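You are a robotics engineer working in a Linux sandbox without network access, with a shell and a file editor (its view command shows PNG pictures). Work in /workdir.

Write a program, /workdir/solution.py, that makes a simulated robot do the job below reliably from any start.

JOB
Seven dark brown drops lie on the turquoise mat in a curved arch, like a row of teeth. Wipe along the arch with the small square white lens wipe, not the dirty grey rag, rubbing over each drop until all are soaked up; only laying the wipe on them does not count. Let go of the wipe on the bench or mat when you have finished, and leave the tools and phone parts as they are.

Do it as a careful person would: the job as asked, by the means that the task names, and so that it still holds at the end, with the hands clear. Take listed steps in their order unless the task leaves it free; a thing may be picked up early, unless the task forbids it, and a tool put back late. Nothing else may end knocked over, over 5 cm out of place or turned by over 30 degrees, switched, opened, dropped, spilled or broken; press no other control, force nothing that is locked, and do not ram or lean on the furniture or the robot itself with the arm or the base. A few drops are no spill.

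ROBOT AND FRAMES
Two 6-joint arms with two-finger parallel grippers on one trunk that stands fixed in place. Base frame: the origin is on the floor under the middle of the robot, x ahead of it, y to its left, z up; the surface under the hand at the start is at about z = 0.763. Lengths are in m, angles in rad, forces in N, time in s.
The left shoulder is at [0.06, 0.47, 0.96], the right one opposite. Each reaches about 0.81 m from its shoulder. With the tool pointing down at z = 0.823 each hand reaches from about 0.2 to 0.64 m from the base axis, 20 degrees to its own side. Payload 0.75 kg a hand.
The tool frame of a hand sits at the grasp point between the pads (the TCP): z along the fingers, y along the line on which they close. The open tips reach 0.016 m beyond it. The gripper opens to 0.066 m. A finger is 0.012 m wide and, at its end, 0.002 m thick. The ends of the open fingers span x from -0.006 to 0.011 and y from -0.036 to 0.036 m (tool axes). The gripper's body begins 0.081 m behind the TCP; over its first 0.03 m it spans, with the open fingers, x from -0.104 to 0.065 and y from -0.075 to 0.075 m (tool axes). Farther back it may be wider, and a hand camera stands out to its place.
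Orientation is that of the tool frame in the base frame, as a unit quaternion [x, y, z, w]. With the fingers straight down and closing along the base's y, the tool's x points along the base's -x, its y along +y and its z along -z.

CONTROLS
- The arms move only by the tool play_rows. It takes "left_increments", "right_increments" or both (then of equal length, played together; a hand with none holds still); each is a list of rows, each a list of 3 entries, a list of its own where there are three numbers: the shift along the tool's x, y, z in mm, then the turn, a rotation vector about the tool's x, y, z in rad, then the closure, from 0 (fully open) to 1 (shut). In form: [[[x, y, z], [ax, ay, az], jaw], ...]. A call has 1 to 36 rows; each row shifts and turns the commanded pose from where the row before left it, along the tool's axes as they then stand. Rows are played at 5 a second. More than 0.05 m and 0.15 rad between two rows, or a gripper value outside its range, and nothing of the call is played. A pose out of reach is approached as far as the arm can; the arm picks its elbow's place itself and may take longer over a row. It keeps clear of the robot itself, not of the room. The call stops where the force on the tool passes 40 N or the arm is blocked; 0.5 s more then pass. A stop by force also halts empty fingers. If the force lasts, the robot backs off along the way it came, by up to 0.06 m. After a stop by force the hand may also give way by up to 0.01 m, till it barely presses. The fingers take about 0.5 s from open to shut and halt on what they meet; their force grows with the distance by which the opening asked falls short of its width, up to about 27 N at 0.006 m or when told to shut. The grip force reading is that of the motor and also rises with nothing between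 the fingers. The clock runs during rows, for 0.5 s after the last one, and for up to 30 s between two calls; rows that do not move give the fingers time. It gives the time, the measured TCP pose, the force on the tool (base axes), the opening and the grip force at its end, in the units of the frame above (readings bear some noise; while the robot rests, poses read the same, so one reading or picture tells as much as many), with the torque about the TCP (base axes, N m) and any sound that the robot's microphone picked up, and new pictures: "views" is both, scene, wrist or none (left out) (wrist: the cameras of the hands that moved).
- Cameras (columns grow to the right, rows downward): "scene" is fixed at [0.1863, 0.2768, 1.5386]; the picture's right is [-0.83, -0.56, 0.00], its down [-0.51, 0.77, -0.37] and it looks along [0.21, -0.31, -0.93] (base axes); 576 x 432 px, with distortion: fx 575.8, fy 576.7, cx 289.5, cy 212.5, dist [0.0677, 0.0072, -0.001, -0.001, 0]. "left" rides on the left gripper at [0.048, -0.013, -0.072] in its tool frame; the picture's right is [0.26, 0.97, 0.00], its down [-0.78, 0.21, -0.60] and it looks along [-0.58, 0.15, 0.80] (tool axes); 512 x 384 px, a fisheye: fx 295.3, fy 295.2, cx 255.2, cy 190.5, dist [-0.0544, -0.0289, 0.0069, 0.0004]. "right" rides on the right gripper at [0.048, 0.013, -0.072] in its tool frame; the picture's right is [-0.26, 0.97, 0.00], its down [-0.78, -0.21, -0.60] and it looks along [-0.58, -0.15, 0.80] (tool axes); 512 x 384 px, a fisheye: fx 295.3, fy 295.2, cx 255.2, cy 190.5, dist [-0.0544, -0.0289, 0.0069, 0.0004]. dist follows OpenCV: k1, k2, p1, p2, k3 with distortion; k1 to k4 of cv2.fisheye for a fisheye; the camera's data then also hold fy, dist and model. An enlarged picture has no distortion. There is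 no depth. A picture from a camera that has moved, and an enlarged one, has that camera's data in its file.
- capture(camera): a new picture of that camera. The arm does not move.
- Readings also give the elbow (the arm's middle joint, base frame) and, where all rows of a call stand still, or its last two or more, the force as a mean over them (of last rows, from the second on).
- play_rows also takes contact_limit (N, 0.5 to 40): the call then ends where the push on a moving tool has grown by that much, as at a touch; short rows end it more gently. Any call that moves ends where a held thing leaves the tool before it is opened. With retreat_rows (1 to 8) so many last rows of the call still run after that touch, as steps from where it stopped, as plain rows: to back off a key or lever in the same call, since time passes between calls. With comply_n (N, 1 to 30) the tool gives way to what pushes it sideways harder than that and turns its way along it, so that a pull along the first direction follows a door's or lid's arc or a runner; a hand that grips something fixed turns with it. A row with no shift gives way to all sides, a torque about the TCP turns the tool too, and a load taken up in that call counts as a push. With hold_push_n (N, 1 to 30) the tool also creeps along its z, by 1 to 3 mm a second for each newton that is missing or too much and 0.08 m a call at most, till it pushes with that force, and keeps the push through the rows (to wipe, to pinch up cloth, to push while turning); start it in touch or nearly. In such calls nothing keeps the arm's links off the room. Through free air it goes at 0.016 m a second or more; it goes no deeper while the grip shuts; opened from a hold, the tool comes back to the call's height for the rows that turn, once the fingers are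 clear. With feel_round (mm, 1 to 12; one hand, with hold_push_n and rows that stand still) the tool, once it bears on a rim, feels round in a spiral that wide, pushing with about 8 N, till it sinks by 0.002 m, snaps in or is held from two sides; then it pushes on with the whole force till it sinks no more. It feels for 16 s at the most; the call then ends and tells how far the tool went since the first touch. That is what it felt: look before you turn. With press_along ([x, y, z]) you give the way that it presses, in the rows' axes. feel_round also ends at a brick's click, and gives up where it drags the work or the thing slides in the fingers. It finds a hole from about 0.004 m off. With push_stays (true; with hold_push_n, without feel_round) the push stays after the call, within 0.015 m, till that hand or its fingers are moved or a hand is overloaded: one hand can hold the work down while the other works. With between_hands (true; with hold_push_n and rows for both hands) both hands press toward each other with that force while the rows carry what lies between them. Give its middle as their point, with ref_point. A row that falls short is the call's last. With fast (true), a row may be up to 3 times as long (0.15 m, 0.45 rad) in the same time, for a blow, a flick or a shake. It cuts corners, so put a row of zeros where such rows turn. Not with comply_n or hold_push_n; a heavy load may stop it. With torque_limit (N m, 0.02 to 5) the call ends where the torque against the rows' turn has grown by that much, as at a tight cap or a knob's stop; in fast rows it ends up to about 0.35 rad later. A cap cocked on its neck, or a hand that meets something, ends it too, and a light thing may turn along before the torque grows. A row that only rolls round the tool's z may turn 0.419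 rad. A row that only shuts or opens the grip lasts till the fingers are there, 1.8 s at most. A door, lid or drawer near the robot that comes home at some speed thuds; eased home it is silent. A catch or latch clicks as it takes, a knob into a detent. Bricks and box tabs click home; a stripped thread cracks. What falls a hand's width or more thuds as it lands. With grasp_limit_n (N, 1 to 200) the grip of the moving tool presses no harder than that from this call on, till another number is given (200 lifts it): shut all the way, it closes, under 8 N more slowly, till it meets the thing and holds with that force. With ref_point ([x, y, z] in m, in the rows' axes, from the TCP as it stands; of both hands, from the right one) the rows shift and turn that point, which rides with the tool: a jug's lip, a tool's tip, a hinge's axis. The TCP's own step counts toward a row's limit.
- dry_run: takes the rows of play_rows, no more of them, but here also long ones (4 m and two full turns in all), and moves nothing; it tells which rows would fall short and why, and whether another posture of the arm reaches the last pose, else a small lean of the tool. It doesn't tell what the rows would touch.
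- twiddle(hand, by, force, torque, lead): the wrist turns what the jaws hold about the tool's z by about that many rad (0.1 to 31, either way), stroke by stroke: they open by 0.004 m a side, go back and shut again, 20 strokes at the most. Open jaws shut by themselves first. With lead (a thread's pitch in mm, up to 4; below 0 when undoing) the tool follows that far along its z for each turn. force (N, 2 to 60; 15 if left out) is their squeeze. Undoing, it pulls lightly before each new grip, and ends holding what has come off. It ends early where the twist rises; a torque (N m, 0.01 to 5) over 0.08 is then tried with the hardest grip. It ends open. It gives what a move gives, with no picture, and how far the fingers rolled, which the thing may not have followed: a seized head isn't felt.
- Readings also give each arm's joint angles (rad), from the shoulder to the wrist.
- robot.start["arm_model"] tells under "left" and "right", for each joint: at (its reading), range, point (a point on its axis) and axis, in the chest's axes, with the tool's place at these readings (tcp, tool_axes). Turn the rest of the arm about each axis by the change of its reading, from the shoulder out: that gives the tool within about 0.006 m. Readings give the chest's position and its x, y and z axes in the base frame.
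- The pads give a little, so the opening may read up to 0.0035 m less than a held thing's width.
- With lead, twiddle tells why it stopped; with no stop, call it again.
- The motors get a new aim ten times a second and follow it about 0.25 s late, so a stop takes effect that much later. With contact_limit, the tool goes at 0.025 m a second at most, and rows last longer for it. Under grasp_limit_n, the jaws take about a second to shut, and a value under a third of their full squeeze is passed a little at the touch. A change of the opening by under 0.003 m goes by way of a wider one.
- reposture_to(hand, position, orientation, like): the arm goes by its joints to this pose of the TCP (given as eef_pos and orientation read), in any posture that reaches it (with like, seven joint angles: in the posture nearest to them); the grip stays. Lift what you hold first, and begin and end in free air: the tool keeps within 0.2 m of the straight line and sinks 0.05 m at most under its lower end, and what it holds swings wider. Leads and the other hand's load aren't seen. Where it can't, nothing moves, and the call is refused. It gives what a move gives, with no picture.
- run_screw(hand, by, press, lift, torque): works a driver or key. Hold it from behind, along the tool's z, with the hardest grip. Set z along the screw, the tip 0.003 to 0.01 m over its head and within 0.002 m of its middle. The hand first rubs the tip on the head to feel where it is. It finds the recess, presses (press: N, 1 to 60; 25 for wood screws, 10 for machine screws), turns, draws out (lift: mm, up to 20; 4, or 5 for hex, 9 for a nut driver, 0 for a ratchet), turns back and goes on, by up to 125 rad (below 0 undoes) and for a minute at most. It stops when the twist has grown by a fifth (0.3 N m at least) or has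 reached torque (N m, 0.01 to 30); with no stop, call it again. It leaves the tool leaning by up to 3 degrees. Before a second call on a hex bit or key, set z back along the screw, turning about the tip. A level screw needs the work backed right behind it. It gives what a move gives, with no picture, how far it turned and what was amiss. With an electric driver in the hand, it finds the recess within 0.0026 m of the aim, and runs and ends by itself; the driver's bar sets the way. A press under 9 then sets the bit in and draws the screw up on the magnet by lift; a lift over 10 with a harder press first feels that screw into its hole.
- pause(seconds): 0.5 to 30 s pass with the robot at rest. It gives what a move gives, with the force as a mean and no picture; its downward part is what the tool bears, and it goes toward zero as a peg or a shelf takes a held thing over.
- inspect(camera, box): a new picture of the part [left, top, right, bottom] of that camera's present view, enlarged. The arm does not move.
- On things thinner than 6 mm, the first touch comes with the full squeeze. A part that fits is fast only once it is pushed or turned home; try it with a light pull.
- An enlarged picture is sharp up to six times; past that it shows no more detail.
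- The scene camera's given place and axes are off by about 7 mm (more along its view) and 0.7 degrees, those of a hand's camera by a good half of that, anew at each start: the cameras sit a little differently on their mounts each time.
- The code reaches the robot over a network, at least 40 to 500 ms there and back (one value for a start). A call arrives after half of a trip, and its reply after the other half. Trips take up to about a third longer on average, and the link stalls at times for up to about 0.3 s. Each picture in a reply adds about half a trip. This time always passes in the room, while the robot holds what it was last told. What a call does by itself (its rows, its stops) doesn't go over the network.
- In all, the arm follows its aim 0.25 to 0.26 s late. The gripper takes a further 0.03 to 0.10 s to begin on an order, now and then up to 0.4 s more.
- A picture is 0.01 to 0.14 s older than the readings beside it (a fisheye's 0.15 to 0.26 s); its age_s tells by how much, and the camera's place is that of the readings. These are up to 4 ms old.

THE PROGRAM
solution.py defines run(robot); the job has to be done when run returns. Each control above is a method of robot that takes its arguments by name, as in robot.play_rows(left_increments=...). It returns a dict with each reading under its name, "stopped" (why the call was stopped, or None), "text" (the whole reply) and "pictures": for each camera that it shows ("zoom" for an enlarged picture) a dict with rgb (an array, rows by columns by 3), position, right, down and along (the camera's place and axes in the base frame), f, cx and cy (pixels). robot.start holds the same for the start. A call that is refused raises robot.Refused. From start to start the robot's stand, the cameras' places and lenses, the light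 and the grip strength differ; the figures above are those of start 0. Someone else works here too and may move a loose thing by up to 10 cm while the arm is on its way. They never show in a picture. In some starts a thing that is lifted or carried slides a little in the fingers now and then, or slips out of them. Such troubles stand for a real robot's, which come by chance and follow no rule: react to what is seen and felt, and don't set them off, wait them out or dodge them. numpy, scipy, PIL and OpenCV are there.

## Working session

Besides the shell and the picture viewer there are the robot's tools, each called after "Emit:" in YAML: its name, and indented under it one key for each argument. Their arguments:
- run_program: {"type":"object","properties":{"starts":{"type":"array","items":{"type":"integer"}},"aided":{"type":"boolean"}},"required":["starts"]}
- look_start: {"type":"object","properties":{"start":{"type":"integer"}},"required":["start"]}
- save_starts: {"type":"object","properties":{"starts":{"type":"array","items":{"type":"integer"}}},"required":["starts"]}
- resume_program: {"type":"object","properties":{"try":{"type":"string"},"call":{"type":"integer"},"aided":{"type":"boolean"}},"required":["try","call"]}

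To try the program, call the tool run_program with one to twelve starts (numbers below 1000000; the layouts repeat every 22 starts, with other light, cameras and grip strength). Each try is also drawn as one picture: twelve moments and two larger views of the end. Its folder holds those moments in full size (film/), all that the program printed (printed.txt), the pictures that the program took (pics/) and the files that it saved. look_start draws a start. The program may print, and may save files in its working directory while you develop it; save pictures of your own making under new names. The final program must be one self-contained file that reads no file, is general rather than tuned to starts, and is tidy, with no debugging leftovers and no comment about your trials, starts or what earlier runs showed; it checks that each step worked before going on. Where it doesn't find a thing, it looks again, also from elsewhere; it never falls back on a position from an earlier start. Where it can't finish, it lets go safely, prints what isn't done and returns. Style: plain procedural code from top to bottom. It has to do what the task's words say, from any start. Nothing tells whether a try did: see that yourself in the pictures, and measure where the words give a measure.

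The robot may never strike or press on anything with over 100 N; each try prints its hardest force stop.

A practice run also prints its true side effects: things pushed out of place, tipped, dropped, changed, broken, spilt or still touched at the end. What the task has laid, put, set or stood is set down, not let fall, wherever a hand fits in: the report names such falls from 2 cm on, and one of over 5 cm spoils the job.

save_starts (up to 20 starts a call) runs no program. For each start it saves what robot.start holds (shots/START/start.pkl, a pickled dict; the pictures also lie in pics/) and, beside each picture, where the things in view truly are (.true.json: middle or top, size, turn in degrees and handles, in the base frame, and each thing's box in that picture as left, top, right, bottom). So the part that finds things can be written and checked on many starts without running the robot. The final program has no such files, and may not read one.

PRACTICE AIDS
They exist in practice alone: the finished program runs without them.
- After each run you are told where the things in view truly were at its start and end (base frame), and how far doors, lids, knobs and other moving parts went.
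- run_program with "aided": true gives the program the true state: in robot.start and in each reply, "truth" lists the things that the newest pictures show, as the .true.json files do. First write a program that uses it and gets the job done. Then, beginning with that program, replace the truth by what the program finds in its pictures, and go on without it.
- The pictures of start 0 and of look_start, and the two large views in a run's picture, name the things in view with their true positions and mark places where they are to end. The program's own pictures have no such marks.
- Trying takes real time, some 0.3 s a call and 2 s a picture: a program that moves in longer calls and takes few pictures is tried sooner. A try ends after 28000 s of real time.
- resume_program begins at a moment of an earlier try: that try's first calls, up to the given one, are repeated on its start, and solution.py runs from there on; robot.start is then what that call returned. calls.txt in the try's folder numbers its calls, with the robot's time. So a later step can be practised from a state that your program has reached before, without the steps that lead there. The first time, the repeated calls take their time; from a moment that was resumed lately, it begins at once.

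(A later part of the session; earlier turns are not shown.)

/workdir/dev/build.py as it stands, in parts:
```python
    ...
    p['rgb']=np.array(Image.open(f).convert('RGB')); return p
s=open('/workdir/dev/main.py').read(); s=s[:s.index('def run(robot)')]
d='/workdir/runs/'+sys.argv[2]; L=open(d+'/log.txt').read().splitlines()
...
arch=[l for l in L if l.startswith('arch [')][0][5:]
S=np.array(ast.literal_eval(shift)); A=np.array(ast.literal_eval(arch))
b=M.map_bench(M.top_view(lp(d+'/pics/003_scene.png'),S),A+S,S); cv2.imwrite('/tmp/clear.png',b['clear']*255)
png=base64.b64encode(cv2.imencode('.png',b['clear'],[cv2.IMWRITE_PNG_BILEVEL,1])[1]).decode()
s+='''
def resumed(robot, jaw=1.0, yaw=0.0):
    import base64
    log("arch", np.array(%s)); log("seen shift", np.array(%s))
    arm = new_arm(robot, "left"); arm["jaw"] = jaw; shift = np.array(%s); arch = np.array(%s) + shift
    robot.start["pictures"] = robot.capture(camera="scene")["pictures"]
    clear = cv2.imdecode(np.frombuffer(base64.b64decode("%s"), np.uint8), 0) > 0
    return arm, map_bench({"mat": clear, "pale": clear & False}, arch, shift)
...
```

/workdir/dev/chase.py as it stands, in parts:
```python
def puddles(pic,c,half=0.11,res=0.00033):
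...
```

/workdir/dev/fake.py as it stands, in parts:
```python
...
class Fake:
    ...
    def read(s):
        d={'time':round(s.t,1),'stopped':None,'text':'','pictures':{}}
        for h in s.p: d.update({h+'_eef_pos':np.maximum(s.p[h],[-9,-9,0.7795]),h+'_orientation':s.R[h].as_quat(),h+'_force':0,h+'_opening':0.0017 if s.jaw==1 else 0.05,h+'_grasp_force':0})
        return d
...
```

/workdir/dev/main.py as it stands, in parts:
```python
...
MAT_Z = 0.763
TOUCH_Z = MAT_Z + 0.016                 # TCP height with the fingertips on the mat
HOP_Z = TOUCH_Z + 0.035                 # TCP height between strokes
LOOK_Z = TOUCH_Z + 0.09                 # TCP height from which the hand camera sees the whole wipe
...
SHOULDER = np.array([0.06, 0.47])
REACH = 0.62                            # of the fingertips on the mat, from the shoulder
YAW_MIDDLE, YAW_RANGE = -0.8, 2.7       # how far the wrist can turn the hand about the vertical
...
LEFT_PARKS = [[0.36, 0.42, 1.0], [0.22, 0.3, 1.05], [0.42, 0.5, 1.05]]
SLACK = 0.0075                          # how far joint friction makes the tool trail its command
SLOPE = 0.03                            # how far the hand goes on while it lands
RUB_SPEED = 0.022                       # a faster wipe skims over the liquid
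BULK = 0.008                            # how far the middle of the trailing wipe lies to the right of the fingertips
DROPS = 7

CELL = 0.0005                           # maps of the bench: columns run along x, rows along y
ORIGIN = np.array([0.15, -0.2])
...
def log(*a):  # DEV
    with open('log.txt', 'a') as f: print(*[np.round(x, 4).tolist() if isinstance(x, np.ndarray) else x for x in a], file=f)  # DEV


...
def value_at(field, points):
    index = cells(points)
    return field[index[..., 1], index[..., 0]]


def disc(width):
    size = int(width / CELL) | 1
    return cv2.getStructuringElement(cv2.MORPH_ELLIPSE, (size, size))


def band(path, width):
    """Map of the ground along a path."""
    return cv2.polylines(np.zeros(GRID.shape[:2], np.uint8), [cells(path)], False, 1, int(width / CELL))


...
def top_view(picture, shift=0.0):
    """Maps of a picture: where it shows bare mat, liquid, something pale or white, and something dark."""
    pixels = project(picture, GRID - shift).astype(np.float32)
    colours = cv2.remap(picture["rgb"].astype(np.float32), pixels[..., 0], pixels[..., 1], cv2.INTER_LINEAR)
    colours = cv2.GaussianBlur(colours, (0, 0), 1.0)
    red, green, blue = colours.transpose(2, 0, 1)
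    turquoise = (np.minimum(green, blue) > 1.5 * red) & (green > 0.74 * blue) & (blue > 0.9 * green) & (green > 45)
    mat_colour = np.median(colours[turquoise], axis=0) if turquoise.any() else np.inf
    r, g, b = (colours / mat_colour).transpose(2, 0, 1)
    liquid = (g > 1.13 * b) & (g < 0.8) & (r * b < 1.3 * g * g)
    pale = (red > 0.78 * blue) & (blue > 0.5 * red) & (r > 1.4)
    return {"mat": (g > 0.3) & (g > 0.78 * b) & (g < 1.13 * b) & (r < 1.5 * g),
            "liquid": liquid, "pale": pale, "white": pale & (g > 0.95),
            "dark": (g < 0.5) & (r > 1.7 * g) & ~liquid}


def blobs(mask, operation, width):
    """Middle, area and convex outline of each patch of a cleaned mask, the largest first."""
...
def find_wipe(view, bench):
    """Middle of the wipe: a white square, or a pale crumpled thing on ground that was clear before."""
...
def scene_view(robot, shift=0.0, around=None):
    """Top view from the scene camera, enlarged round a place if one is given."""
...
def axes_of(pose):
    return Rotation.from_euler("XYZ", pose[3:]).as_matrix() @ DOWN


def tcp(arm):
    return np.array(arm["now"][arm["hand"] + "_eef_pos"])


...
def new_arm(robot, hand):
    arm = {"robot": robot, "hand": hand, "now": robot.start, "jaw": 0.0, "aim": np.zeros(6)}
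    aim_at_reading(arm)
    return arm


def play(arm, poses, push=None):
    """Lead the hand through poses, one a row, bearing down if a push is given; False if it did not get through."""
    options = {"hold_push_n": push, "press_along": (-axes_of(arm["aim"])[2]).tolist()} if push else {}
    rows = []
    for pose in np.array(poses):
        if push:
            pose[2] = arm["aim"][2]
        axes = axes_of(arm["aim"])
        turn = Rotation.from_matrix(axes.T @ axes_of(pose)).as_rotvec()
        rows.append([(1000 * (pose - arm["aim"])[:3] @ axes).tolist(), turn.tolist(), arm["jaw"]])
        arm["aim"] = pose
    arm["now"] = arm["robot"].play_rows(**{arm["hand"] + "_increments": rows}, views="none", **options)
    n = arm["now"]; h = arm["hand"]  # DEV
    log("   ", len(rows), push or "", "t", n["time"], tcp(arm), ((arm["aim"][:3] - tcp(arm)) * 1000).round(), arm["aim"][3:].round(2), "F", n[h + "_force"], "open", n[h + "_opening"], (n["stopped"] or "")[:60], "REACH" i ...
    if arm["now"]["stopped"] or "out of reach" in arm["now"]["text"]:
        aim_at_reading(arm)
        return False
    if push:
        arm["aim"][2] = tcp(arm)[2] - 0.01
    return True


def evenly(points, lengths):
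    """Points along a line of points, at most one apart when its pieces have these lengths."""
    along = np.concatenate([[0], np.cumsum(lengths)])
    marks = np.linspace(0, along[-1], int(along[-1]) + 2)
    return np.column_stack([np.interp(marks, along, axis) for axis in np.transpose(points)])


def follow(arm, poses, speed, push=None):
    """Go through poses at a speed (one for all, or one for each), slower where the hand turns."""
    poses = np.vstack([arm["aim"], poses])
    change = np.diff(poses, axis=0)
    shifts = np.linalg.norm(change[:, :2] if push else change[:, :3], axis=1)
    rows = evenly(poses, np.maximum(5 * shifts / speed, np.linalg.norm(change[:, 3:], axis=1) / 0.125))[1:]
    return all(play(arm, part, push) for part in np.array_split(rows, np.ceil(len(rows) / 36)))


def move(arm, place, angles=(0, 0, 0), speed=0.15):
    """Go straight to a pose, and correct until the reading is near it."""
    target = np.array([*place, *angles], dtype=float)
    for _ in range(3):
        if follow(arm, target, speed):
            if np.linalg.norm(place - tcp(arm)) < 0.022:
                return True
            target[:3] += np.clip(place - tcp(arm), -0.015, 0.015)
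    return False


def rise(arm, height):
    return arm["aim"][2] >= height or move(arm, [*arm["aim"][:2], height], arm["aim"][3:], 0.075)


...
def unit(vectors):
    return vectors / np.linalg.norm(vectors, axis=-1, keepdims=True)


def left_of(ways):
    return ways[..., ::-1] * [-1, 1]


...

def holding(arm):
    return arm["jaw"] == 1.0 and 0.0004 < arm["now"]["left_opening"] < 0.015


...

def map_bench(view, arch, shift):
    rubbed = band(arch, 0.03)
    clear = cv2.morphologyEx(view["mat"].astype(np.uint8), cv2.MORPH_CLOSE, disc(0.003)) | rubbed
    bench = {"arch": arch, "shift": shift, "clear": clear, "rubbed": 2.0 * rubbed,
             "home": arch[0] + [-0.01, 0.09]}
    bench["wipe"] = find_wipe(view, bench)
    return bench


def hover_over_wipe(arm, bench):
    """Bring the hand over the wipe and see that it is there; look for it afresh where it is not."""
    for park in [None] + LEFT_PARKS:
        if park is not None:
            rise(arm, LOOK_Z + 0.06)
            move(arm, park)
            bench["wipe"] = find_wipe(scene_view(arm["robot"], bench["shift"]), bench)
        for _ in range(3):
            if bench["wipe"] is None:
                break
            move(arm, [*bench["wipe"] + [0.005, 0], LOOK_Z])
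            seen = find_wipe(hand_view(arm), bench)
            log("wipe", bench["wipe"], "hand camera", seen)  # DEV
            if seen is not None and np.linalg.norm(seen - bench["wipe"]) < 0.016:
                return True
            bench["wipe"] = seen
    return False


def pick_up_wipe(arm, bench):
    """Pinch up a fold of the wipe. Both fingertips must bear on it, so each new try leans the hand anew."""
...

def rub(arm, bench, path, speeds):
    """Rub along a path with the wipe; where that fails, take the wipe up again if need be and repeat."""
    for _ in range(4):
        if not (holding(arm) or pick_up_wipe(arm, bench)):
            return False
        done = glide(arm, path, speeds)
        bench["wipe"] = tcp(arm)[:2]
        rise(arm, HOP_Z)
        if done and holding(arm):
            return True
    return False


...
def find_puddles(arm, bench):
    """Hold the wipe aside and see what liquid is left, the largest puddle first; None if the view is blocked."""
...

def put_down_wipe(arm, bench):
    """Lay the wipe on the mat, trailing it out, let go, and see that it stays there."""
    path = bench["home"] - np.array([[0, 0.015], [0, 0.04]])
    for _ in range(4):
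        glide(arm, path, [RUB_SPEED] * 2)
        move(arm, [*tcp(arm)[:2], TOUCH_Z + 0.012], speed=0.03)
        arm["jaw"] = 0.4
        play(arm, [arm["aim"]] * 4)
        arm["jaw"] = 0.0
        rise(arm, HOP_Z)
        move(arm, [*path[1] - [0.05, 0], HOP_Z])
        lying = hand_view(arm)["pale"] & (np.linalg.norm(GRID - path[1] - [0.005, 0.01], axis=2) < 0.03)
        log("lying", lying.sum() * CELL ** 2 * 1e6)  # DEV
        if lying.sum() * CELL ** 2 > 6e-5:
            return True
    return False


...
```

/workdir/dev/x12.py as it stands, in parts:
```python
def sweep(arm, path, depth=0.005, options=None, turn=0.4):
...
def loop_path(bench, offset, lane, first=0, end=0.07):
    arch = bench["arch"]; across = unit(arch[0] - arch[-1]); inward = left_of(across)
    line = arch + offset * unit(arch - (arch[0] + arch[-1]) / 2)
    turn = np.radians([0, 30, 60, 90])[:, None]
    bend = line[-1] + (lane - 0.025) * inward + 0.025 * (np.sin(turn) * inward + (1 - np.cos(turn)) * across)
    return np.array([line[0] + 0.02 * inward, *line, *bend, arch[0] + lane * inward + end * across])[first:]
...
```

Emit:
resume_program:
  try: "020_start7"
  call: 18

```text
start 7: the program ran to its end; ended at 194 s after 16 calls; force stops 0; side effects: wipe is still touched; picture: runs/032_start7/film.png
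truly, at the start (base frame, m): lens wipe middle [0.34, 0.24, 0.764], its own corners [[0.315, 0.292, 0.767], [0.293, 0.206, 0.763], [0.365, 0.189, 0.764], [0.386, 0.274, 0.766]], 100% lying open; steel spatula middle [0.308, -0.054, 0.765], turned 54.0 degrees; black tweezers arm middle [0.346, -0.049, 0.767], turned to 3.0 degrees (shut 3.0, open 0.0); black tweezers middle [0.353, -0.045, 0.764], turned 29.0 degrees; glue syringe plunger middle [0.367, -0.058, 0.766], slid to 0.0 (shut 0.0, open 0.019); laminator lid middle [0.386, 0.602, 0.861], turned to -0.0 degrees (shut 0.0, open 100.0); glue syringe middle [0.399, -0.039, 0.766], turned -150.0 degrees; glue crumb middle [0.297, -0.119, 0.764], turned -90.0 degrees; new screen middle [0.393, 0.38, 0.769], turned -178.0 degrees; steel spudger middle [0.392, -0.08, 0.766], turned 23.0 degrees; open phone frame middle [0.385, 0.378, 0.765], turned 179.0 degrees; backlight panel middle [0.377, 0.375, 0.761], turned -177.0 degrees; spray pump middle [0.585, 0.427, 0.924], slid to -0.0 (shut 0.0, open 0.006); flux syringe plunger middle [0.337, -0.14, 0.766], slid to 0.0 (shut 0.0, open 0.019); tape wad middle [0.291, 0.442, 0.761], turned -90.0 degrees; flux syringe middle [0.374, -0.129, 0.766], turned -164.0 degrees
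truly, at the end (base frame, m): lens wipe middle [0.337, 0.235, 0.845], its own corners [[0.328, 0.241, 0.814], [0.313, 0.23, 0.83], [0.344, 0.232, 0.84], [0.36, 0.237, 0.831]], 11% lying open; toothbrush head middle [0.423, 0.244, 0.769], turned -43.0 degrees; charging port flex middle [0.434, 0.266, 0.766], turned -118.0 degrees; film tab middle [0.347, 0.336, 0.76], turned -90.0 degrees; circuit strip middle [0.466, 0.233, 0.763], turned -90.0 degrees; lens ring middle [0.469, 0.263, 0.764], turned -90.0 degrees; round pry pick middle [0.463, 0.188, 0.764], turned -90.0 degrees; backlight panel middle [0.377, 0.375, 0.761], turned -177.0 degrees; camera bezel middle [0.447, 0.154, 0.764], turned -90.0 degrees; new screen middle [0.393, 0.38, 0.769], turned -178.0 degrees; open phone frame middle [0.385, 0.378, 0.765], turned 179.0 degrees; plastic shim middle [0.47, 0.168, 0.764], turned -90.0 degrees; antenna strip middle [0.489, 0.2, 0.763], turned -90.0 degrees; warranty label middle [0.496, 0.234, 0.763], turned -90.0 degrees; connector cover middle [0.499, 0.249, 0.763], turned -90.0 degrees; plastic disc middle [0.441, 0.12, 0.763], turned -90.0 degrees
truly, parts that move: black tweezers arm turns from 3 (shut) to 0 (open) degrees: 3 at the start, 3 to 3 on the way, 3 at the end; glue syringe plunger slides from 0 (shut) to 19 (open) mm: 0 at the start, 0 to 0 on the way, 0 at the end; laminator lid turns from 0 (shut) to 100 (open) degrees: -0 at the start, -0 to -0 on the way, -0 at the end; spray pump slides from 0 (shut) to 6 (open) mm: -0 at the start, -0 to -0 on the way, -0 at the end; flux syringe plunger slides from 0 (shut) to 19 (open) mm: 0 at the start, 0 to 0 on the way, 0 at the end
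```

```bash
cd /workdir; cut -c1-420 runs/032_start7/log.txt | grep "SURVEY\|SWEEP"; python dev/ov.py 032_start7 >/dev/null
```

```text
SWEEP 36 rows 22.9 s [0.2915, 0.2666, 0.8186] None  0.0018
SURVEY t 65.1 area 474 [(334, 0.398, 0.124), (76, 0.347, 0.159), (25, 0.395, 0.07), (19, 0.385, 0.09), (17, 0.376, 0.158), (2, 0.406, 0.117)]
```

View /tmp/o.png

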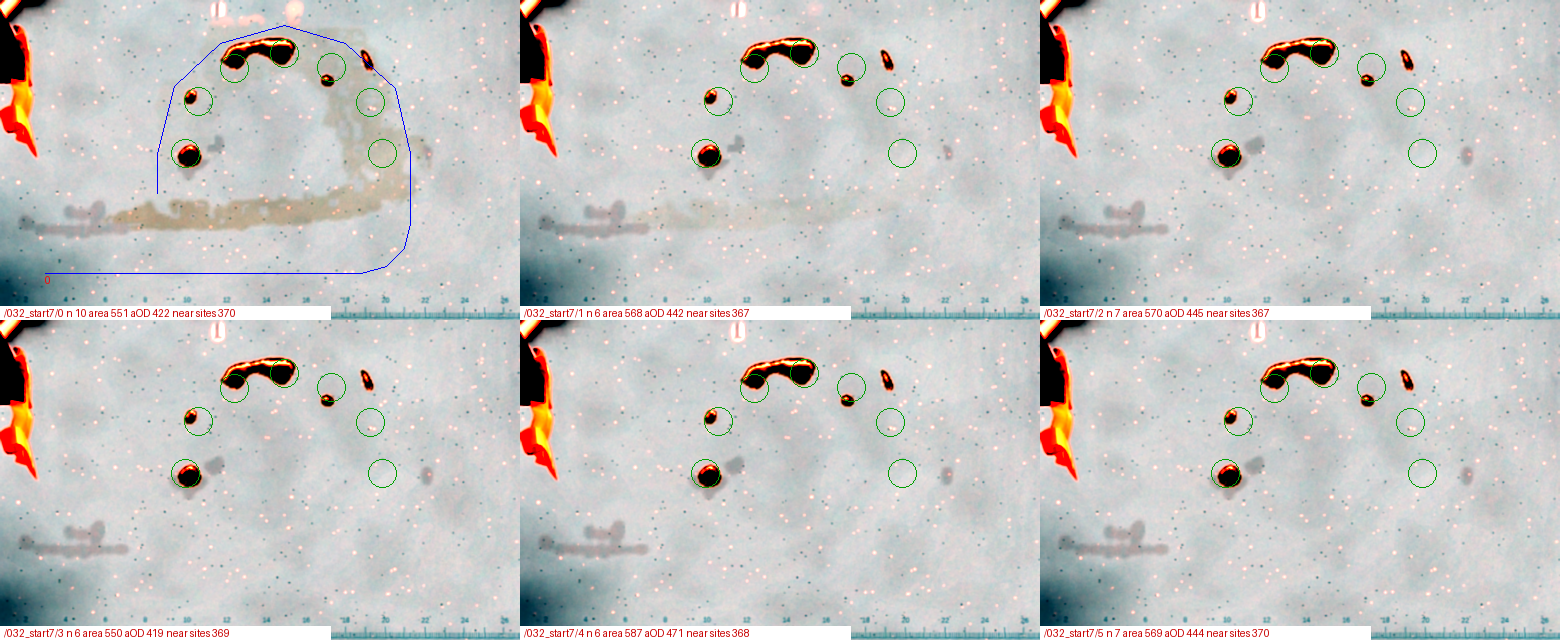

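```bash
cd /workdir; cat dev/sweep.py > dev/x12.py; cat >> dev/x12.py <<'E'
def yaw_along(ways):
    yaws = np.unwrap(np.arctan2(ways[:, 1], ways[:, 0]))
    return yaws - 2 * np.pi * np.round(((yaws.min() + yaws.max()) / 2 - YAW_MIDDLE) / (2 * np.pi))
def run(robot):
    arm, bench = resumed(robot); arch = bench["arch"]
    bench["rubbed"] += band(loop_path(bench, 0, 0.04), 0.05)
    for offset in (0.003, 0.008):
        path = loop_path(bench, offset, 0.06)[:8]
        sweep(arm, np.vstack([path, path[-1] + [-0.035, 0.008]])); puddles = find_puddles(arm, bench)
    for _ in range(2):
        p = puddles[0][0]
        sweep(arm, np.array([p - [0, 0.015], [p[0], arch[0, 1] + 0.06]])); puddles = find_puddles(arm, bench)
E
python dev/build.py x12.py 020_start7
```

```text
(no output)
```

Emit:
resume_program:
  try: "020_start7"
  call: 18

```text
start 7: the program ran to its end; ended at 112 s after 18 calls; force stops 0; side effects: wipe is still touched; picture: runs/033_start7/film.png
truly, at the start (base frame, m): lens wipe middle [0.34, 0.24, 0.764], its own corners [[0.315, 0.292, 0.767], [0.293, 0.206, 0.763], [0.365, 0.189, 0.764], [0.386, 0.274, 0.766]], 100% lying open; steel spatula middle [0.308, -0.054, 0.765], turned 54.0 degrees; black tweezers arm middle [0.346, -0.049, 0.767], turned to 3.0 degrees (shut 3.0, open 0.0); black tweezers middle [0.353, -0.045, 0.764], turned 29.0 degrees; glue syringe plunger middle [0.367, -0.058, 0.766], slid to 0.0 (shut 0.0, open 0.019); laminator lid middle [0.386, 0.602, 0.861], turned to -0.0 degrees (shut 0.0, open 100.0); glue syringe middle [0.399, -0.039, 0.766], turned -150.0 degrees; glue crumb middle [0.297, -0.119, 0.764], turned -90.0 degrees; new screen middle [0.393, 0.38, 0.769], turned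 -178.0 degrees; steel spudger middle [0.392, -0.08, 0.766], turned 23.0 degrees; open phone frame middle [0.385, 0.378, 0.765], turned 179.0 degrees; backlight panel middle [0.377, 0.375, 0.761], turned -177.0 degrees; spray pump middle [0.585, 0.427, 0.924], slid to -0.0 (shut 0.0, open 0.006); flux syringe plunger middle [0.337, -0.14, 0.766], slid to 0.0 (shut 0.0, open 0.019); tape wad middle [0.291, 0.442, 0.761], turned -90.0 degrees; flux syringe middle [0.374, -0.129, 0.766], turned -164.0 degrees
truly, at the end (base frame, m): lens wipe middle [0.331, 0.234, 0.844], its own corners [[0.307, 0.24, 0.825], [0.329, 0.237, 0.838], [0.333, 0.232, 0.843], [0.323, 0.231, 0.836]], 11% lying open; toothbrush head middle [0.423, 0.244, 0.769], turned -43.0 degrees; charging port flex middle [0.434, 0.266, 0.766], turned -118.0 degrees; film tab middle [0.347, 0.336, 0.76], turned -90.0 degrees; circuit strip middle [0.466, 0.233, 0.763], turned -90.0 degrees; lens ring middle [0.469, 0.263, 0.764], turned -90.0 degrees; round pry pick middle [0.463, 0.188, 0.764], turned -90.0 degrees; backlight panel middle [0.377, 0.375, 0.761], turned -177.0 degrees; camera bezel middle [0.447, 0.154, 0.764], turned -90.0 degrees; open phone frame middle [0.385, 0.378, 0.765], turned 179.0 degrees; new screen middle [0.393, 0.38, 0.769], turned -178.0 degrees; plastic shim middle [0.47, 0.168, 0.764], turned -90.0 degrees; antenna strip middle [0.489, 0.2, 0.763], turned -90.0 degrees; warranty label middle [0.496, 0.234, 0.763], turned -90.0 degrees; connector cover middle [0.499, 0.249, 0.763], turned -90.0 degrees; plastic disc middle [0.439, 0.116, 0.763], turned -95.0 degrees
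truly, parts that move: black tweezers arm turns from 3 (shut) to 0 (open) degrees: 3 at the start, 3 to 3 on the way, 3 at the end; glue syringe plunger slides from 0 (shut) to 19 (open) mm: 0 at the start, 0 to 0 on the way, 0 at the end; laminator lid turns from 0 (shut) to 100 (open) degrees: -0 at the start, -0 to -0 on the way, -0 at the end; spray pump slides from 0 (shut) to 6 (open) mm: -0 at the start, -0 to -0 on the way, -0 at the end; flux syringe plunger slides from 0 (shut) to 19 (open) mm: 0 at the start, 0 to 0 on the way, 0 at the end
```

```bash
cd /workdir; cut -c1-420 runs/033_start7/log.txt | grep "SURVEY\|SWEEP"; python dev/ov.py 033_start7 >/dev/null
```

```text
SWEEP 21 rows 13.6 s [0.2808, 0.0746, 0.814] None  0.0018
SURVEY t 53.9 area 779 [(703, 0.395, 0.125), (42, 0.336, 0.067), (26, 0.377, 0.158), (7, 0.34, 0.085)]
SWEEP 22 rows 14.1 s [0.2818, 0.0715, 0.8138] None  0.0018
SURVEY t 77.7 area 440 [(186, 0.39, 0.138), (137, 0.336, 0.066), (107, 0.4, 0.115), (10, 0.381, 0.064)]
SWEEP 13 rows 8.6 s [0.3895, 0.2572, 0.8158] None  0.0019
SURVEY t 94.6 area 340 [(142, 0.389, 0.138), (135, 0.336, 0.066), (38, 0.38, 0.159), (16, 0.399, 0.111), (8, 0.381, 0.064)]
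SWEEP 13 rows 8.6 s [0.3889, 0.2559, 0.8153] None  0.0019
SURVEY t 111.7 area 251 [(136, 0.336, 0.066), (83, 0.385, 0.2), (20, 0.395, 0.14), (8, 0.381, 0.064), (4, 0.38, 0.138)]
```

View /tmp/o.png

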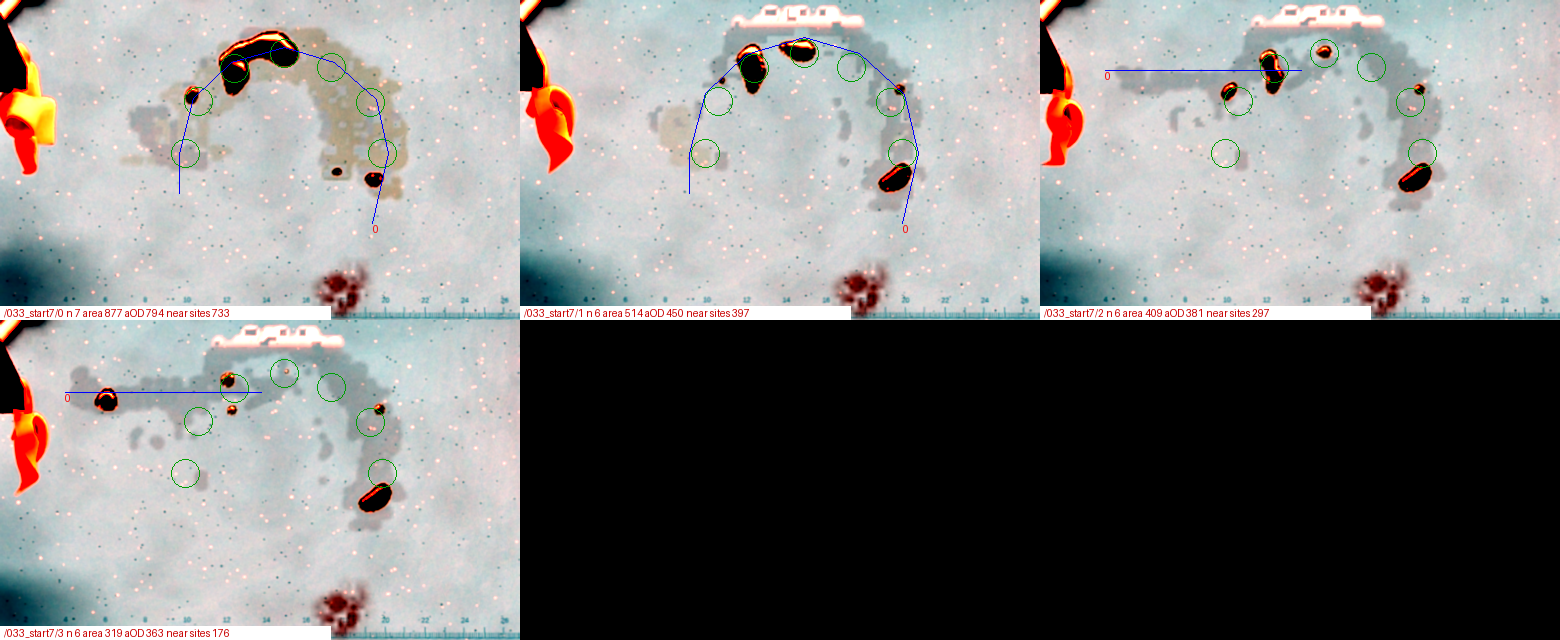

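```bash
cd /workdir; cp dev/main.py dev/main_v3.py; python - <<'E'
s=open('dev/main.py').read()
def sub(a,b,new):
    global s
    i=s.index(a); j=s.index(b,i) if b else len(s); s=s[:i]+new+s[j:]
sub('RUB_SPEED =','DROPS = 7','''SOAK_SPEED = 0.012                      # slow enough for the wipe to soak up a drop rather than push it along
RUB_SPEED = 0.025                       # the speed at which the robot plays long rows under a contact limit
SIDEWAYS, IN_LINE = np.pi / 2, 0.0      # yaw minus heading: the wipe's long side to the right, or trailing
TAIL = 0.025                            # how far the wipe trails behind the fingertips
''')
s=s.replace('''    return {"mat": (g > 0.3)''','''    return {"shade": g, "mat": (g > 0.3)''')
s=s.replace('''"""Maps of a picture: where it shows bare mat, liquid, something pale or white, and something dark."""''','''"""Maps of a picture: its shade, and where it shows mat, liquid, something pale or white, and something dark."""''')
s=s.replace('''    options = {"hold_push_n": push, "press_along": (-axes_of(arm["aim"])[2]).tolist()} if push else {}
''','''    down = (-axes_of(arm["aim"])[2]).tolist()
    options = {"hold_push_n": push, "press_along": down, "contact_limit": 40} if push else {}
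''')
sub('def follow(','def move(','''def follow(arm, poses, step, push=None):
    """Go through poses in rows of a length (one for all, or one for each), shorter where the hand turns."""
    poses = np.vstack([arm["aim"], poses])
    change = np.diff(poses, axis=0)
    shifts = np.linalg.norm(change[:, :2] if push else change[:, :3], axis=1)
    rows = evenly(poses, np.maximum(shifts / step, np.linalg.norm(change[:, 3:], axis=1) / 0.14))[1:]
    return all(play(arm, part, push) for part in np.split(rows, range(len(rows) % 36 or 36, len(rows), 36)))


''')
s=s.replace("if follow(arm, target, speed):","if follow(arm, target, speed / 5):")
sub('def yaw_along(','def holding(','''def yaw_along(ways, lead):
    """Yaws at which the hand keeps its bearing to these ways, in the turn that the wrist reaches best."""
    yaws = np.unwrap(np.arctan2(ways[:, 1], ways[:, 0])) + lead
    return yaws - 2 * np.pi * np.round(((yaws.min() + yaws.max()) / 2 - YAW_MIDDLE) / (2 * np.pi))


def glide(arm, path, speeds, lead):
    """Land on a slope and rub along a path, at a speed for each of its points.

    The hand turns with the path, so that the wipe always trails behind it and is not rolled into a ball.
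    It leans outward where the arm is nearly stretched, and aims ahead by the slack of the joints.
    """
    log("GLIDE", np.array(path))  # DEV
    marks = np.column_stack([path, np.broadcast_to(speeds, len(path))])
    marks = evenly(marks, np.linalg.norm(np.diff(path, axis=0), axis=1) / 0.002)
    points, steps = marks[:, :2], np.where(marks[:, 2] < 0.99 * RUB_SPEED, marks[:, 2] / 5, 0.03)
    ways = unit(gaussian_filter1d(np.gradient(points, axis=0), 5, axis=0, mode="nearest"))
    outward = unit(points - SHOULDER)
    lean = outward * np.clip(4 * (np.linalg.norm(points - SHOULDER, axis=1, keepdims=True) - 0.53), 0, 0.3)
    aims = points - (TOUCH_Z - MAT_Z) * lean
    for axis in (outward, left_of(outward)):
        aims += SLACK * axis * np.clip(3 * (ways * axis).sum(axis=1, keepdims=True), -1, 1)
    yaws = np.clip(yaw_along(ways, lead), YAW_MIDDLE - YAW_RANGE, YAW_MIDDLE + YAW_RANGE)
    poses = np.column_stack([aims, np.full(len(aims), TOUCH_Z - 0.004), lean[:, 1], -lean[:, 0], yaws])

    if not (rise(arm, HOP_Z) and move(arm, [*aims[0] - SLOPE * ways[0], HOP_Z], poses[0, 3:])
            and follow(arm, poses[0], 0.01)):
        return False
    side = left_of(ways[0])
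    poses[:, :2] += side * np.clip((aims[0] - SLACK * ways[0] - tcp(arm)[:2]) @ side, -0.01, 0.01)
    return (follow(arm, poses[1:], steps[1:], push=2) and tcp(arm)[2] < TOUCH_Z + 0.01
            and np.linalg.norm(tcp(arm)[:2] - points[-1]) < 0.025)


''')
sub('def map_bench(','def hover_over_wipe(','''def map_bench(view, arch, shift):
    clear = cv2.morphologyEx(view["mat"].astype(np.uint8), cv2.MORPH_CLOSE, disc(0.003)) | band(arch, 0.03)
    bench = {"arch": arch, "shift": shift, "clear": clear, "rubbed": band(arch, 0.06),
             "home": arch[0] + [-0.01, 0.07]}
    bench["wipe"] = find_wipe(view, bench)
    return bench


''')
sub('def rub(arm','def put_down_wipe(','''def rub(arm, bench, path, speeds, lead):
    """Rub along a path with the wipe; if the wipe is lost on the way, take it up again and repeat."""
    bench["rubbed"] |= band(path, 0.07)
    for _ in range(4):
        if not (holding(arm) or pick_up_wipe(arm, bench)):
            return False
        done = glide(arm, path, speeds, lead)
        bench["wipe"] = tcp(arm)[:2]
        rise(arm, HOP_Z)
        if holding(arm):
            return done
    return False


def round_the_arch(bench, first, last, offset, lane=None):
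    """Path and speeds over some of the drops, a little outside them, and back along a lane before the arch."""
    arch = bench["arch"]
    across = unit(arch[0] - arch[-1])
    inward = left_of(across)
    line = arch + offset * unit(arch - (arch[0] + arch[-1]) / 2)
    line = np.vstack([line[0] + 0.025 * inward, line])
    if lane is None:
        return line[first:last + 2]
    turn = np.radians([0, 30, 60, 90])[:, None]
    bend = line[-1] + (lane - 0.025) * inward + 0.025 * (np.sin(turn) * inward + (1 - np.cos(turn)) * across)
    return np.array([*line[first:], *bend, arch[0] + lane * inward + 0.08 * across])


def rub_arch(arm, bench):
    """Rub along the arch: its first half slowly, while the wipe still soaks, then on to its end."""
    if not rub(arm, bench, round_the_arch(bench, 0, 4, 0.003)[:-1], SOAK_SPEED, SIDEWAYS):
        return False
    bench["before"] = survey(arm, bench)
    find_puddles(bench, bench["before"])  # DEV
    path = round_the_arch(bench, 0, 6, 0.008, 0.06)
    if not rub(arm, bench, path, np.where(np.arange(len(path)) < 6, SOAK_SPEED, RUB_SPEED), SIDEWAYS):
        return False
    find_puddles(bench, survey(arm, bench))  # DEV
    return rub(arm, bench, round_the_arch(bench, 3, 6, 0.006, 0.04), RUB_SPEED, SIDEWAYS)


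def survey(arm, bench):
    """Hold the wipe aside and look at the mat; None if the arm hides it from every place."""
    rise(arm, HOP_Z)
    aside = [*bench["home"] + [0, 0.05], LOOK_Z - 0.015]
    for place, roll in [(aside, -0.7)] + [(park, 0) for park in LEFT_PARKS]:
        move(arm, place, (roll, 0, 0))
        view = scene_view(arm["robot"], bench["shift"], bench["arch"].mean(axis=0) + [-0.03, 0.025])
        hidden = view["dark"] & band(bench["arch"], 0.05)
        log("hidden", hidden.sum() * CELL ** 2 * 1e6, "t", arm["now"]["time"])  # DEV
        if hidden.sum() * CELL ** 2 < 2e-4:
            return view
    return None


def find_puddles(bench, view):
    """Middle and area of the liquid that is left where the wipe has been, the largest puddle first."""
    found = [(middle, area) for middle, area, _ in blobs(view["liquid"], cv2.MORPH_CLOSE, 0.002)
             if area > 2e-6 and value_at(bench["rubbed"] & bench["clear"], middle)]
    log("SURVEY area", round(sum(a for _, a in found) * 1e6), [(round(a * 1e6), *m.round(3).tolist()) for m, a in found])  # DEV
    return found


def dry_ground(bench, view):
    """Map of the mat that has kept its shade; where it is damp it is a few percent darker, or it shines."""
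    before, now = (cv2.GaussianBlur(v["shade"], (0, 0), 3) + 0.01 for v in (bench["before"], view))
    change = now / before
    change /= np.percentile(change[view["mat"] & bench["before"]["mat"]], 65)
    return np.uint8(np.abs(change - 1) < 0.03)


def stroke_through(bench, dry, puddle, area, yaw):
    """The stroke through a puddle that best rubs it out on dry mat and keeps clear of other things, or None.

    A full wipe pushes liquid along: it gathers more on damp mat, and loses it on dry mat.
    """
    room = CELL * cv2.distanceTransform(bench["clear"], cv2.DIST_L2, 5)
    dryness = cv2.blur(np.float32(dry), (30, 30))
    near_arch = band(bench["arch"], 0.03)
    along = np.arange(-0.015 - SLOPE, 0.22, 0.005)
    start, middle, tail = np.searchsorted(along, [-0.016, -0.001, TAIL - 0.001])
    margin = np.interp(along, [-0.04, 0, 0.03], [0.012, min(0.028, value_at(room, puddle) - 0.003), 0.028])
    best = None
    for heading in np.radians(np.arange(0, 360, 10)):
        for curve in (0, 5, -5, 10, -10, 17, -17):
            angles = heading + curve * np.clip(along, 0, 0.13)
            ways = np.column_stack([np.cos(angles), np.sin(angles)])
            path = 0.005 * np.cumsum(ways, axis=0)
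            path += puddle - path[middle]
            yaws = angles + yaw_along(ways[:1], IN_LINE) - heading
            free = ((value_at(room, path) > margin) & (np.linalg.norm(path - SHOULDER, axis=1) < REACH)
                    & (np.abs(yaws - YAW_MIDDLE) < YAW_RANGE + 0.3))
            end = np.argmin(np.append(free, False))
            if end <= tail:
                continue
            swath = path[start:end - (tail - middle) // 2]
            change = 1.5 - 4.5 * value_at(dryness, swath)
            change[:middle - start] = np.maximum(change[:middle - start], 0)
            load = np.maximum(1e6 * area + 25 + np.cumsum(change), 0)
            used = np.argmin(load)
            cost = (load[used] + 0.1 * used + 0.5 * value_at(near_arch, swath[:used]).sum()
                    + 0.3 * abs(curve) + abs(yaws[0] - yaw))
            if best is None or cost < best[0]:
                best = cost, path[start:min(end, start + used + tail - middle + 1)]
    if best: log("STROKE", puddle, round(area * 1e6), "to", best[1][-1], "cost", round(best[0], 1))  # DEV
    return best and best[1]


def rub_leftovers(arm, bench):
    """Rub over whatever liquid is still to be seen; gives the puddles left at the end, or None if unseen."""
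    for rounds_left in range(ROUNDS, -1, -1):
        view = survey(arm, bench)
        puddles = view and find_puddles(bench, view)
        if not puddles or not rounds_left:
            return puddles
        dry = dry_ground(bench, view)
        cv2.imwrite("dry%d.png" % rounds_left, dry * 127 + bench["clear"] * 127)  # DEV
        passed = np.zeros_like(dry)
        for middle, area in puddles[:3]:
            path = None if value_at(passed, middle) else stroke_through(bench, dry & ~passed, middle, area, arm["aim"][5])
            if path is not None:
                rub(arm, bench, path, RUB_SPEED, IN_LINE)
                passed |= band(path, 0.016)


''')
s=s.replace("DROPS = 7\n","DROPS = 7\nROUNDS = 6\n")
open('dev/main.py','w').write(s)
E
cat > dev/x13.py <<'E'
def run(robot):
    arm, bench = resumed(robot)
    log("arch", rub_arch(arm, bench))
    global ROUNDS; ROUNDS = 3
    log("left", rub_leftovers(arm, bench))
E
python dev/build.py x13.py 020_start7; cat dev/fake.py | head -n 60
```

```text
"""kinematic stand-in for the robot: checks row limits and control flow on a saved start"""
import sys,pickle,numpy as np,time
from scipy.spatial.transform import Rotation as R
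sys.path.insert(0,'/workdir/dev'); import main as M, os
os.chdir('/tmp'); open('log.txt','w')
class Fake:
    class Refused(Exception): pass
    def __init__(s,n):
        s.start=pickle.load(open('/workdir/shots/%d/start.pkl'%n,'rb')); s.t=0; s.jaw=0; s.mx=0
        s.p={h:np.array(s.start[h+'_eef_pos']) for h in('left','right')}; s.R={h:R.from_quat(s.start[h+'_orientation']) for h in('left','right')}
    def read(s):
        d={'time':round(s.t,1),'stopped':None,'text':'','pictures':{}}
        for h in s.p: d.update({h+'_eef_pos':np.maximum(s.p[h],[-9,-9,0.7795]),h+'_orientation':s.R[h].as_quat(),h+'_force':0,h+'_opening':0.0017 if s.jaw==1 else 0.05,h+'_grasp_force':0})
        return d
    def play_rows(s,views,hold_push_n=None,press_along=None,**k):
        (key,rows),=k.items(); h=key.split('_')[0]; assert 1<=len(rows)<=36
        for d,w,j in rows:
            assert np.linalg.norm(d)<=50 and np.linalg.norm(w)<=0.15,(d,w); s.mx=max(s.mx,np.linalg.norm(w))
            s.p[h]=s.p[h]+s.R[h].apply(d)/1000; s.R[h]=s.R[h]*R.from_rotvec(w); s.jaw=j
        if hold_push_n: s.p[h][2]=0.7695
        s.t+=0.2*len(rows)+0.8; return s.read()
    def pause(s,seconds): s.t+=seconds; return s.read()
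if __name__=='__main__':
    for n in (0,):
        r=Fake(n); arm=M.new_arm(r,'left'); v=M.top_view(r.start['pictures']['scene'])
        import json
        arch=np.array([[0.3382,0.1657],[0.3641,0.1589],[0.3808,0.1412],[0.388,0.1162],[0.381,0.0926],[0.3636,0.0729],[0.3383,0.0669]])+[0.06,-0.055]
        b=M.map_bench(v,arch,np.zeros(2)); arm['jaw']=1.0; M.move(arm,[0.39,0.19,0.82])
        t=time.time(); print(M.rub_arch(arm,b),r.t)
        seq=iter([[(arch[3],5e-5),(arch[5],3e-5),(arch[0]-[0.03,0],2e-5)],[]]); M.find_puddles=lambda a,b:next(seq)
        print(M.rub_leftovers(arm,b),r.t,r.mx,time.time()-t)
    print(open('log.txt').read()[:5000])
```

```bash
cd /workdir; python - <<'E'
s=open('dev/main.py').read()
s=s.replace("/ 0.14))","/ 0.135))")
s=s.replace('''    if not rub(arm, bench, round_the_arch(bench, 0, 4, 0.003)[:-1], SOAK_SPEED, SIDEWAYS):''','''    path = round_the_arch(bench, 0, 4, 0.003)
    path[-1] = path[-2:].mean(axis=0)
    if not rub(arm, bench, path, SOAK_SPEED, SIDEWAYS):''')
open('dev/main.py','w').write(s)
E
cat > /tmp/t.py <<'E'
import sys; sys.path.insert(0,'/workdir/dev')
import fake, main as M, numpy as np, time
class F(fake.Fake):
    def play_rows(s,contact_limit=None,**k): return super().play_rows(**k)
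r=F(0); arm=M.new_arm(r,'left'); v=M.top_view(r.start['pictures']['scene'])
arch=np.array([[0.3382,0.1657],[0.3641,0.1589],[0.3808,0.1412],[0.388,0.1162],[0.381,0.0926],[0.3636,0.0729],[0.3383,0.0669]])+[0.06,-0.055]
b=M.map_bench(v,arch,np.zeros(2)); arm['jaw']=1.0; M.move(arm,[0.39,0.19,0.82])
M.survey=lambda a,b:v; M.ROUNDS=1
t=time.time(); print(M.rub_arch(arm,b),r.t); print(M.rub_leftovers(arm,b),r.t,r.mx,time.time()-t)
print(''.join(l[:130].rstrip()+'\n' for l in open('log.txt') if 'GLIDE' not in l))
E
python /tmp/t.py 2>&1 | sed 's/F 0.*//' | tail -n 42; python dev/build.py x13.py 020_start7
```

```text
True 63.39999999999999
[(array([0.44331851, 0.09265915]), 0.000191125), (array([0.42590195, 0.10960409]), 0.000179125), (array([0.45037775, 0.06762179]), 0.00017825), (array([0.39994   , 0.11643532]), 0.000146875), (array([0.44303935, 0.04398264]), 0.000144), (array([0.42564878, 0.02457677]), 0.00013974999999999998), (array([0.40034141, 0.01912061]), 0.000131625)] 92.0 0.13666843763525402 0.26482534408569336
    6  t 2.0 [0.39, 0.19, 0.82] [0.0, 0.0, 0.0] [0.0, 0.0, 0.0] 
    12  t 5.2 [0.3538, 0.113, 0.814] [0.0, 0.0, 0.0] [-0.0, -0.0, 1.57] 
    5  t 7.0 [0.3838, 0.113, 0.7795] [0.0, 0.0, -4.0] [-0.0, -0.0, 1.57] 
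    15 2 t 10.8 [0.4189, 0.1109, 0.7795] [0.0, 0.0, -4.0] [0.0, 0.0, 1.33] 
    36 2 t 18.8 [0.445, 0.0401, 0.7795] [0.0, 0.0, -10.0] [-0.12, -0.11, -0.23] 
    3  t 20.2 [0.445, 0.0401, 0.814] [0.0, 0.0, 0.0] [-0.12, -0.11, -0.23] 
SURVEY area 1111 [(191, 0.443, 0.093), (179, 0.426, 0.11), (178, 0.45, 0.068), (147, 0.4, 0.116), (144, 0.443, 0.044), (140, 0.426
    14  t 23.8 [0.3538, 0.1181, 0.814] [0.0, 0.0, 0.0] [-0.0, -0.0, 1.57] 
    5  t 25.6 [0.3838, 0.1181, 0.7795] [0.0, 0.0, -4.0] [-0.0, -0.0, 1.57] 
    17 2 t 29.8 [0.4239, 0.1147, 0.7795] [0.0, 0.0, -4.0] [0.0, 0.0, 1.29] 
    36 2 t 37.8 [0.4504, 0.0413, 0.7795] [0.0, 0.0, -10.0] [-0.13, -0.12, -0.24] 
    36 2 t 45.8 [0.3381, 0.2012, 0.7795] [0.0, 0.0, -10.0] [-0.0, -0.0, -3.14] 
    3  t 47.2 [0.3381, 0.2012, 0.814] [0.0, 0.0, 0.0] [-0.0, -0.0, -3.14] 
SURVEY area 1111 [(191, 0.443, 0.093), (179, 0.426, 0.11), (178, 0.45, 0.068), (147, 0.4, 0.116), (144, 0.443, 0.044), (140, 0.426
    26  t 53.2 [0.4373, 0.108, 0.814] [0.0, 0.0, 0.0] [-0.03, -0.03, 0.28] 
    5  t 55.0 [0.4455, 0.0792, 0.7795] [0.0, 0.0, -4.0] [-0.03, -0.03, 0.28] 
    31 2 t 62.0 [0.3578, 0.2013, 0.7795] [0.0, 0.0, -4.0] [-0.0, -0.0, -3.14] 
    3  t 63.4 [0.3578, 0.2013, 0.814] [0.0, 0.0, 0.0] [-0.0, -0.0, -3.14] 
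SURVEY area 1111 [(191, 0.443, 0.093), (179, 0.426, 0.11), (178, 0.45, 0.068), (147, 0.4, 0.116), (144, 0.443, 0.044), (140, 0.426
STROKE [0.4433, 0.0927] 191 to [0.333, -0.0628] cost 121.0
    11  t 66.4 [0.4515, 0.1264, 0.814] [0.0, 0.0, 0.0] [-0.0, -0.0, -1.75] 
    5  t 68.2 [0.4463, 0.0968, 0.7795] [0.0, 0.0, -4.0] [-0.0, -0.0, -1.75] 
    8 2 t 70.6 [0.3271, -0.0677, 0.7795] [-0.0, 0.0, -4.0] [-0.24, -0.13, -2.4] 
    3  t 72.0 [0.3271, -0.0677, 0.814] [-0.0, 0.0, 0.0] [-0.24, -0.13, -2.4] 
STROKE [0.4259, 0.1096] 179 to [0.3504, -0.0363] cost 95.1
    9  t 74.6 [0.4557, 0.0885, 0.814] [-0.0, 0.0, 0.0] [-0.0, -0.0, -3.5] 
    5  t 76.4 [0.4296, 0.1033, 0.7795] [-0.0, 0.0, -4.0] [-0.0, -0.0, -3.5] 
    19 2 t 81.0 [0.3459, -0.0435, 0.7795] [-0.0, 0.0, -4.0] [-0.19, -0.11, -1.46] 
    3  t 82.4 [0.3459, -0.0435, 0.814] [-0.0, 0.0, 0.0] [-0.19, -0.11, -1.46] 
STROKE [0.4504, 0.0676] 178 to [0.3548, -0.03] cost 128.4
    6  t 84.4 [0.4249, 0.0963, 0.814] [-0.0, 0.0, 0.0] [-0.04, -0.04, -0.88] 
    5  t 86.2 [0.4439, 0.0732, 0.7795] [-0.0, 0.0, -4.0] [-0.04, -0.04, -0.88] 
    18 2 t 90.6 [0.3429, -0.0246, 0.7795] [-0.0, 0.0, -4.0] [-0.17, -0.1, -3.08] 
    3  t 92.0 [0.3429, -0.0246, 0.814] [-0.0, 0.0, 0.0] [-0.17, -0.1, -3.08] 
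SURVEY area 1111 [(191, 0.443, 0.093), (179, 0.426, 0.11), (178, 0.45, 0.068), (147, 0.4, 0.116), (144, 0.443, 0.044), (140, 0.426
```

Emit:
resume_program:
  try: "020_start7"
  call: 18

```text
start 7: the program ran to its end; ended at 259 s after 61 calls; force stops 0; side effects: disc white tipped; disc white was pushed out of place; wipe is still touched; picture: runs/034_start7/film.png
truly, at the start (base frame, m): lens wipe middle [0.34, 0.24, 0.764], its own corners [[0.315, 0.292, 0.767], [0.293, 0.206, 0.763], [0.365, 0.189, 0.764], [0.386, 0.274, 0.766]], 100% lying open; steel spatula middle [0.308, -0.054, 0.765], turned 54.0 degrees; black tweezers arm middle [0.346, -0.049, 0.767], turned to 3.0 degrees (shut 3.0, open 0.0); black tweezers middle [0.353, -0.045, 0.764], turned 29.0 degrees; glue syringe plunger middle [0.367, -0.058, 0.766], slid to 0.0 (shut 0.0, open 0.019); laminator lid middle [0.386, 0.602, 0.861], turned to -0.0 degrees (shut 0.0, open 100.0); glue syringe middle [0.399, -0.039, 0.766], turned -150.0 degrees; glue crumb middle [0.297, -0.119, 0.764], turned -90.0 degrees; new screen middle [0.393, 0.38, 0.769], turned -178.0 degrees; steel spudger middle [0.392, -0.08, 0.766], turned 23.0 degrees; open phone frame middle [0.385, 0.378, 0.765], turned 179.0 degrees; backlight panel middle [0.377, 0.375, 0.761], turned -177.0 degrees; spray pump middle [0.585, 0.427, 0.924], slid to -0.0 (shut 0.0, open 0.006); flux syringe plunger middle [0.337, -0.14, 0.766], slid to 0.0 (shut 0.0, open 0.019); tape wad middle [0.291, 0.442, 0.761], turned -90.0 degrees; flux syringe middle [0.374, -0.129, 0.766], turned -164.0 degrees
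truly, at the end (base frame, m): lens wipe middle [0.338, 0.26, 0.841], its own corners [[0.333, 0.257, 0.831], [0.333, 0.253, 0.828], [0.336, 0.257, 0.839], [0.334, 0.267, 0.835]], 6% lying open; film tab middle [0.347, 0.336, 0.76], turned -90.0 degrees; charging port flex middle [0.434, 0.266, 0.766], turned -118.0 degrees; toothbrush head middle [0.423, 0.244, 0.769], turned -43.0 degrees; frame clip middle [0.441, 0.277, 0.765], turned -90.0 degrees; backlight panel middle [0.377, 0.375, 0.761], turned -177.0 degrees; new screen middle [0.393, 0.38, 0.769], turned -178.0 degrees; open phone frame middle [0.385, 0.378, 0.765], turned 179.0 degrees; lens ring middle [0.469, 0.263, 0.764], turned -90.0 degrees; circuit strip middle [0.466, 0.233, 0.763], turned -90.0 degrees; round pry pick middle [0.463, 0.188, 0.764], turned -90.0 degrees; warranty label middle [0.496, 0.234, 0.763], turned -90.0 degrees; connector cover middle [0.499, 0.249, 0.763], turned -90.0 degrees; camera bezel middle [0.447, 0.154, 0.764], turned -90.0 degrees; antenna strip middle [0.489, 0.2, 0.763], turned -90.0 degrees; button flex middle [0.504, 0.237, 0.763], turned -90.0 degrees
truly, parts that move: black tweezers arm turns from 3 (shut) to 0 (open) degrees: 3 at the start, 3 to 3 on the way, 3 at the end; glue syringe plunger slides from 0 (shut) to 19 (open) mm: 0 at the start, 0 to 0 on the way, 0 at the end; laminator lid turns from 0 (shut) to 100 (open) degrees: -0 at the start, -0 to -0 on the way, -0 at the end; spray pump slides from 0 (shut) to 6 (open) mm: -0 at the start, -0 to -0 on the way, -0 at the end; flux syringe plunger slides from 0 (shut) to 19 (open) mm: 0 at the start, 0 to 0 on the way, 0 at the end
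```

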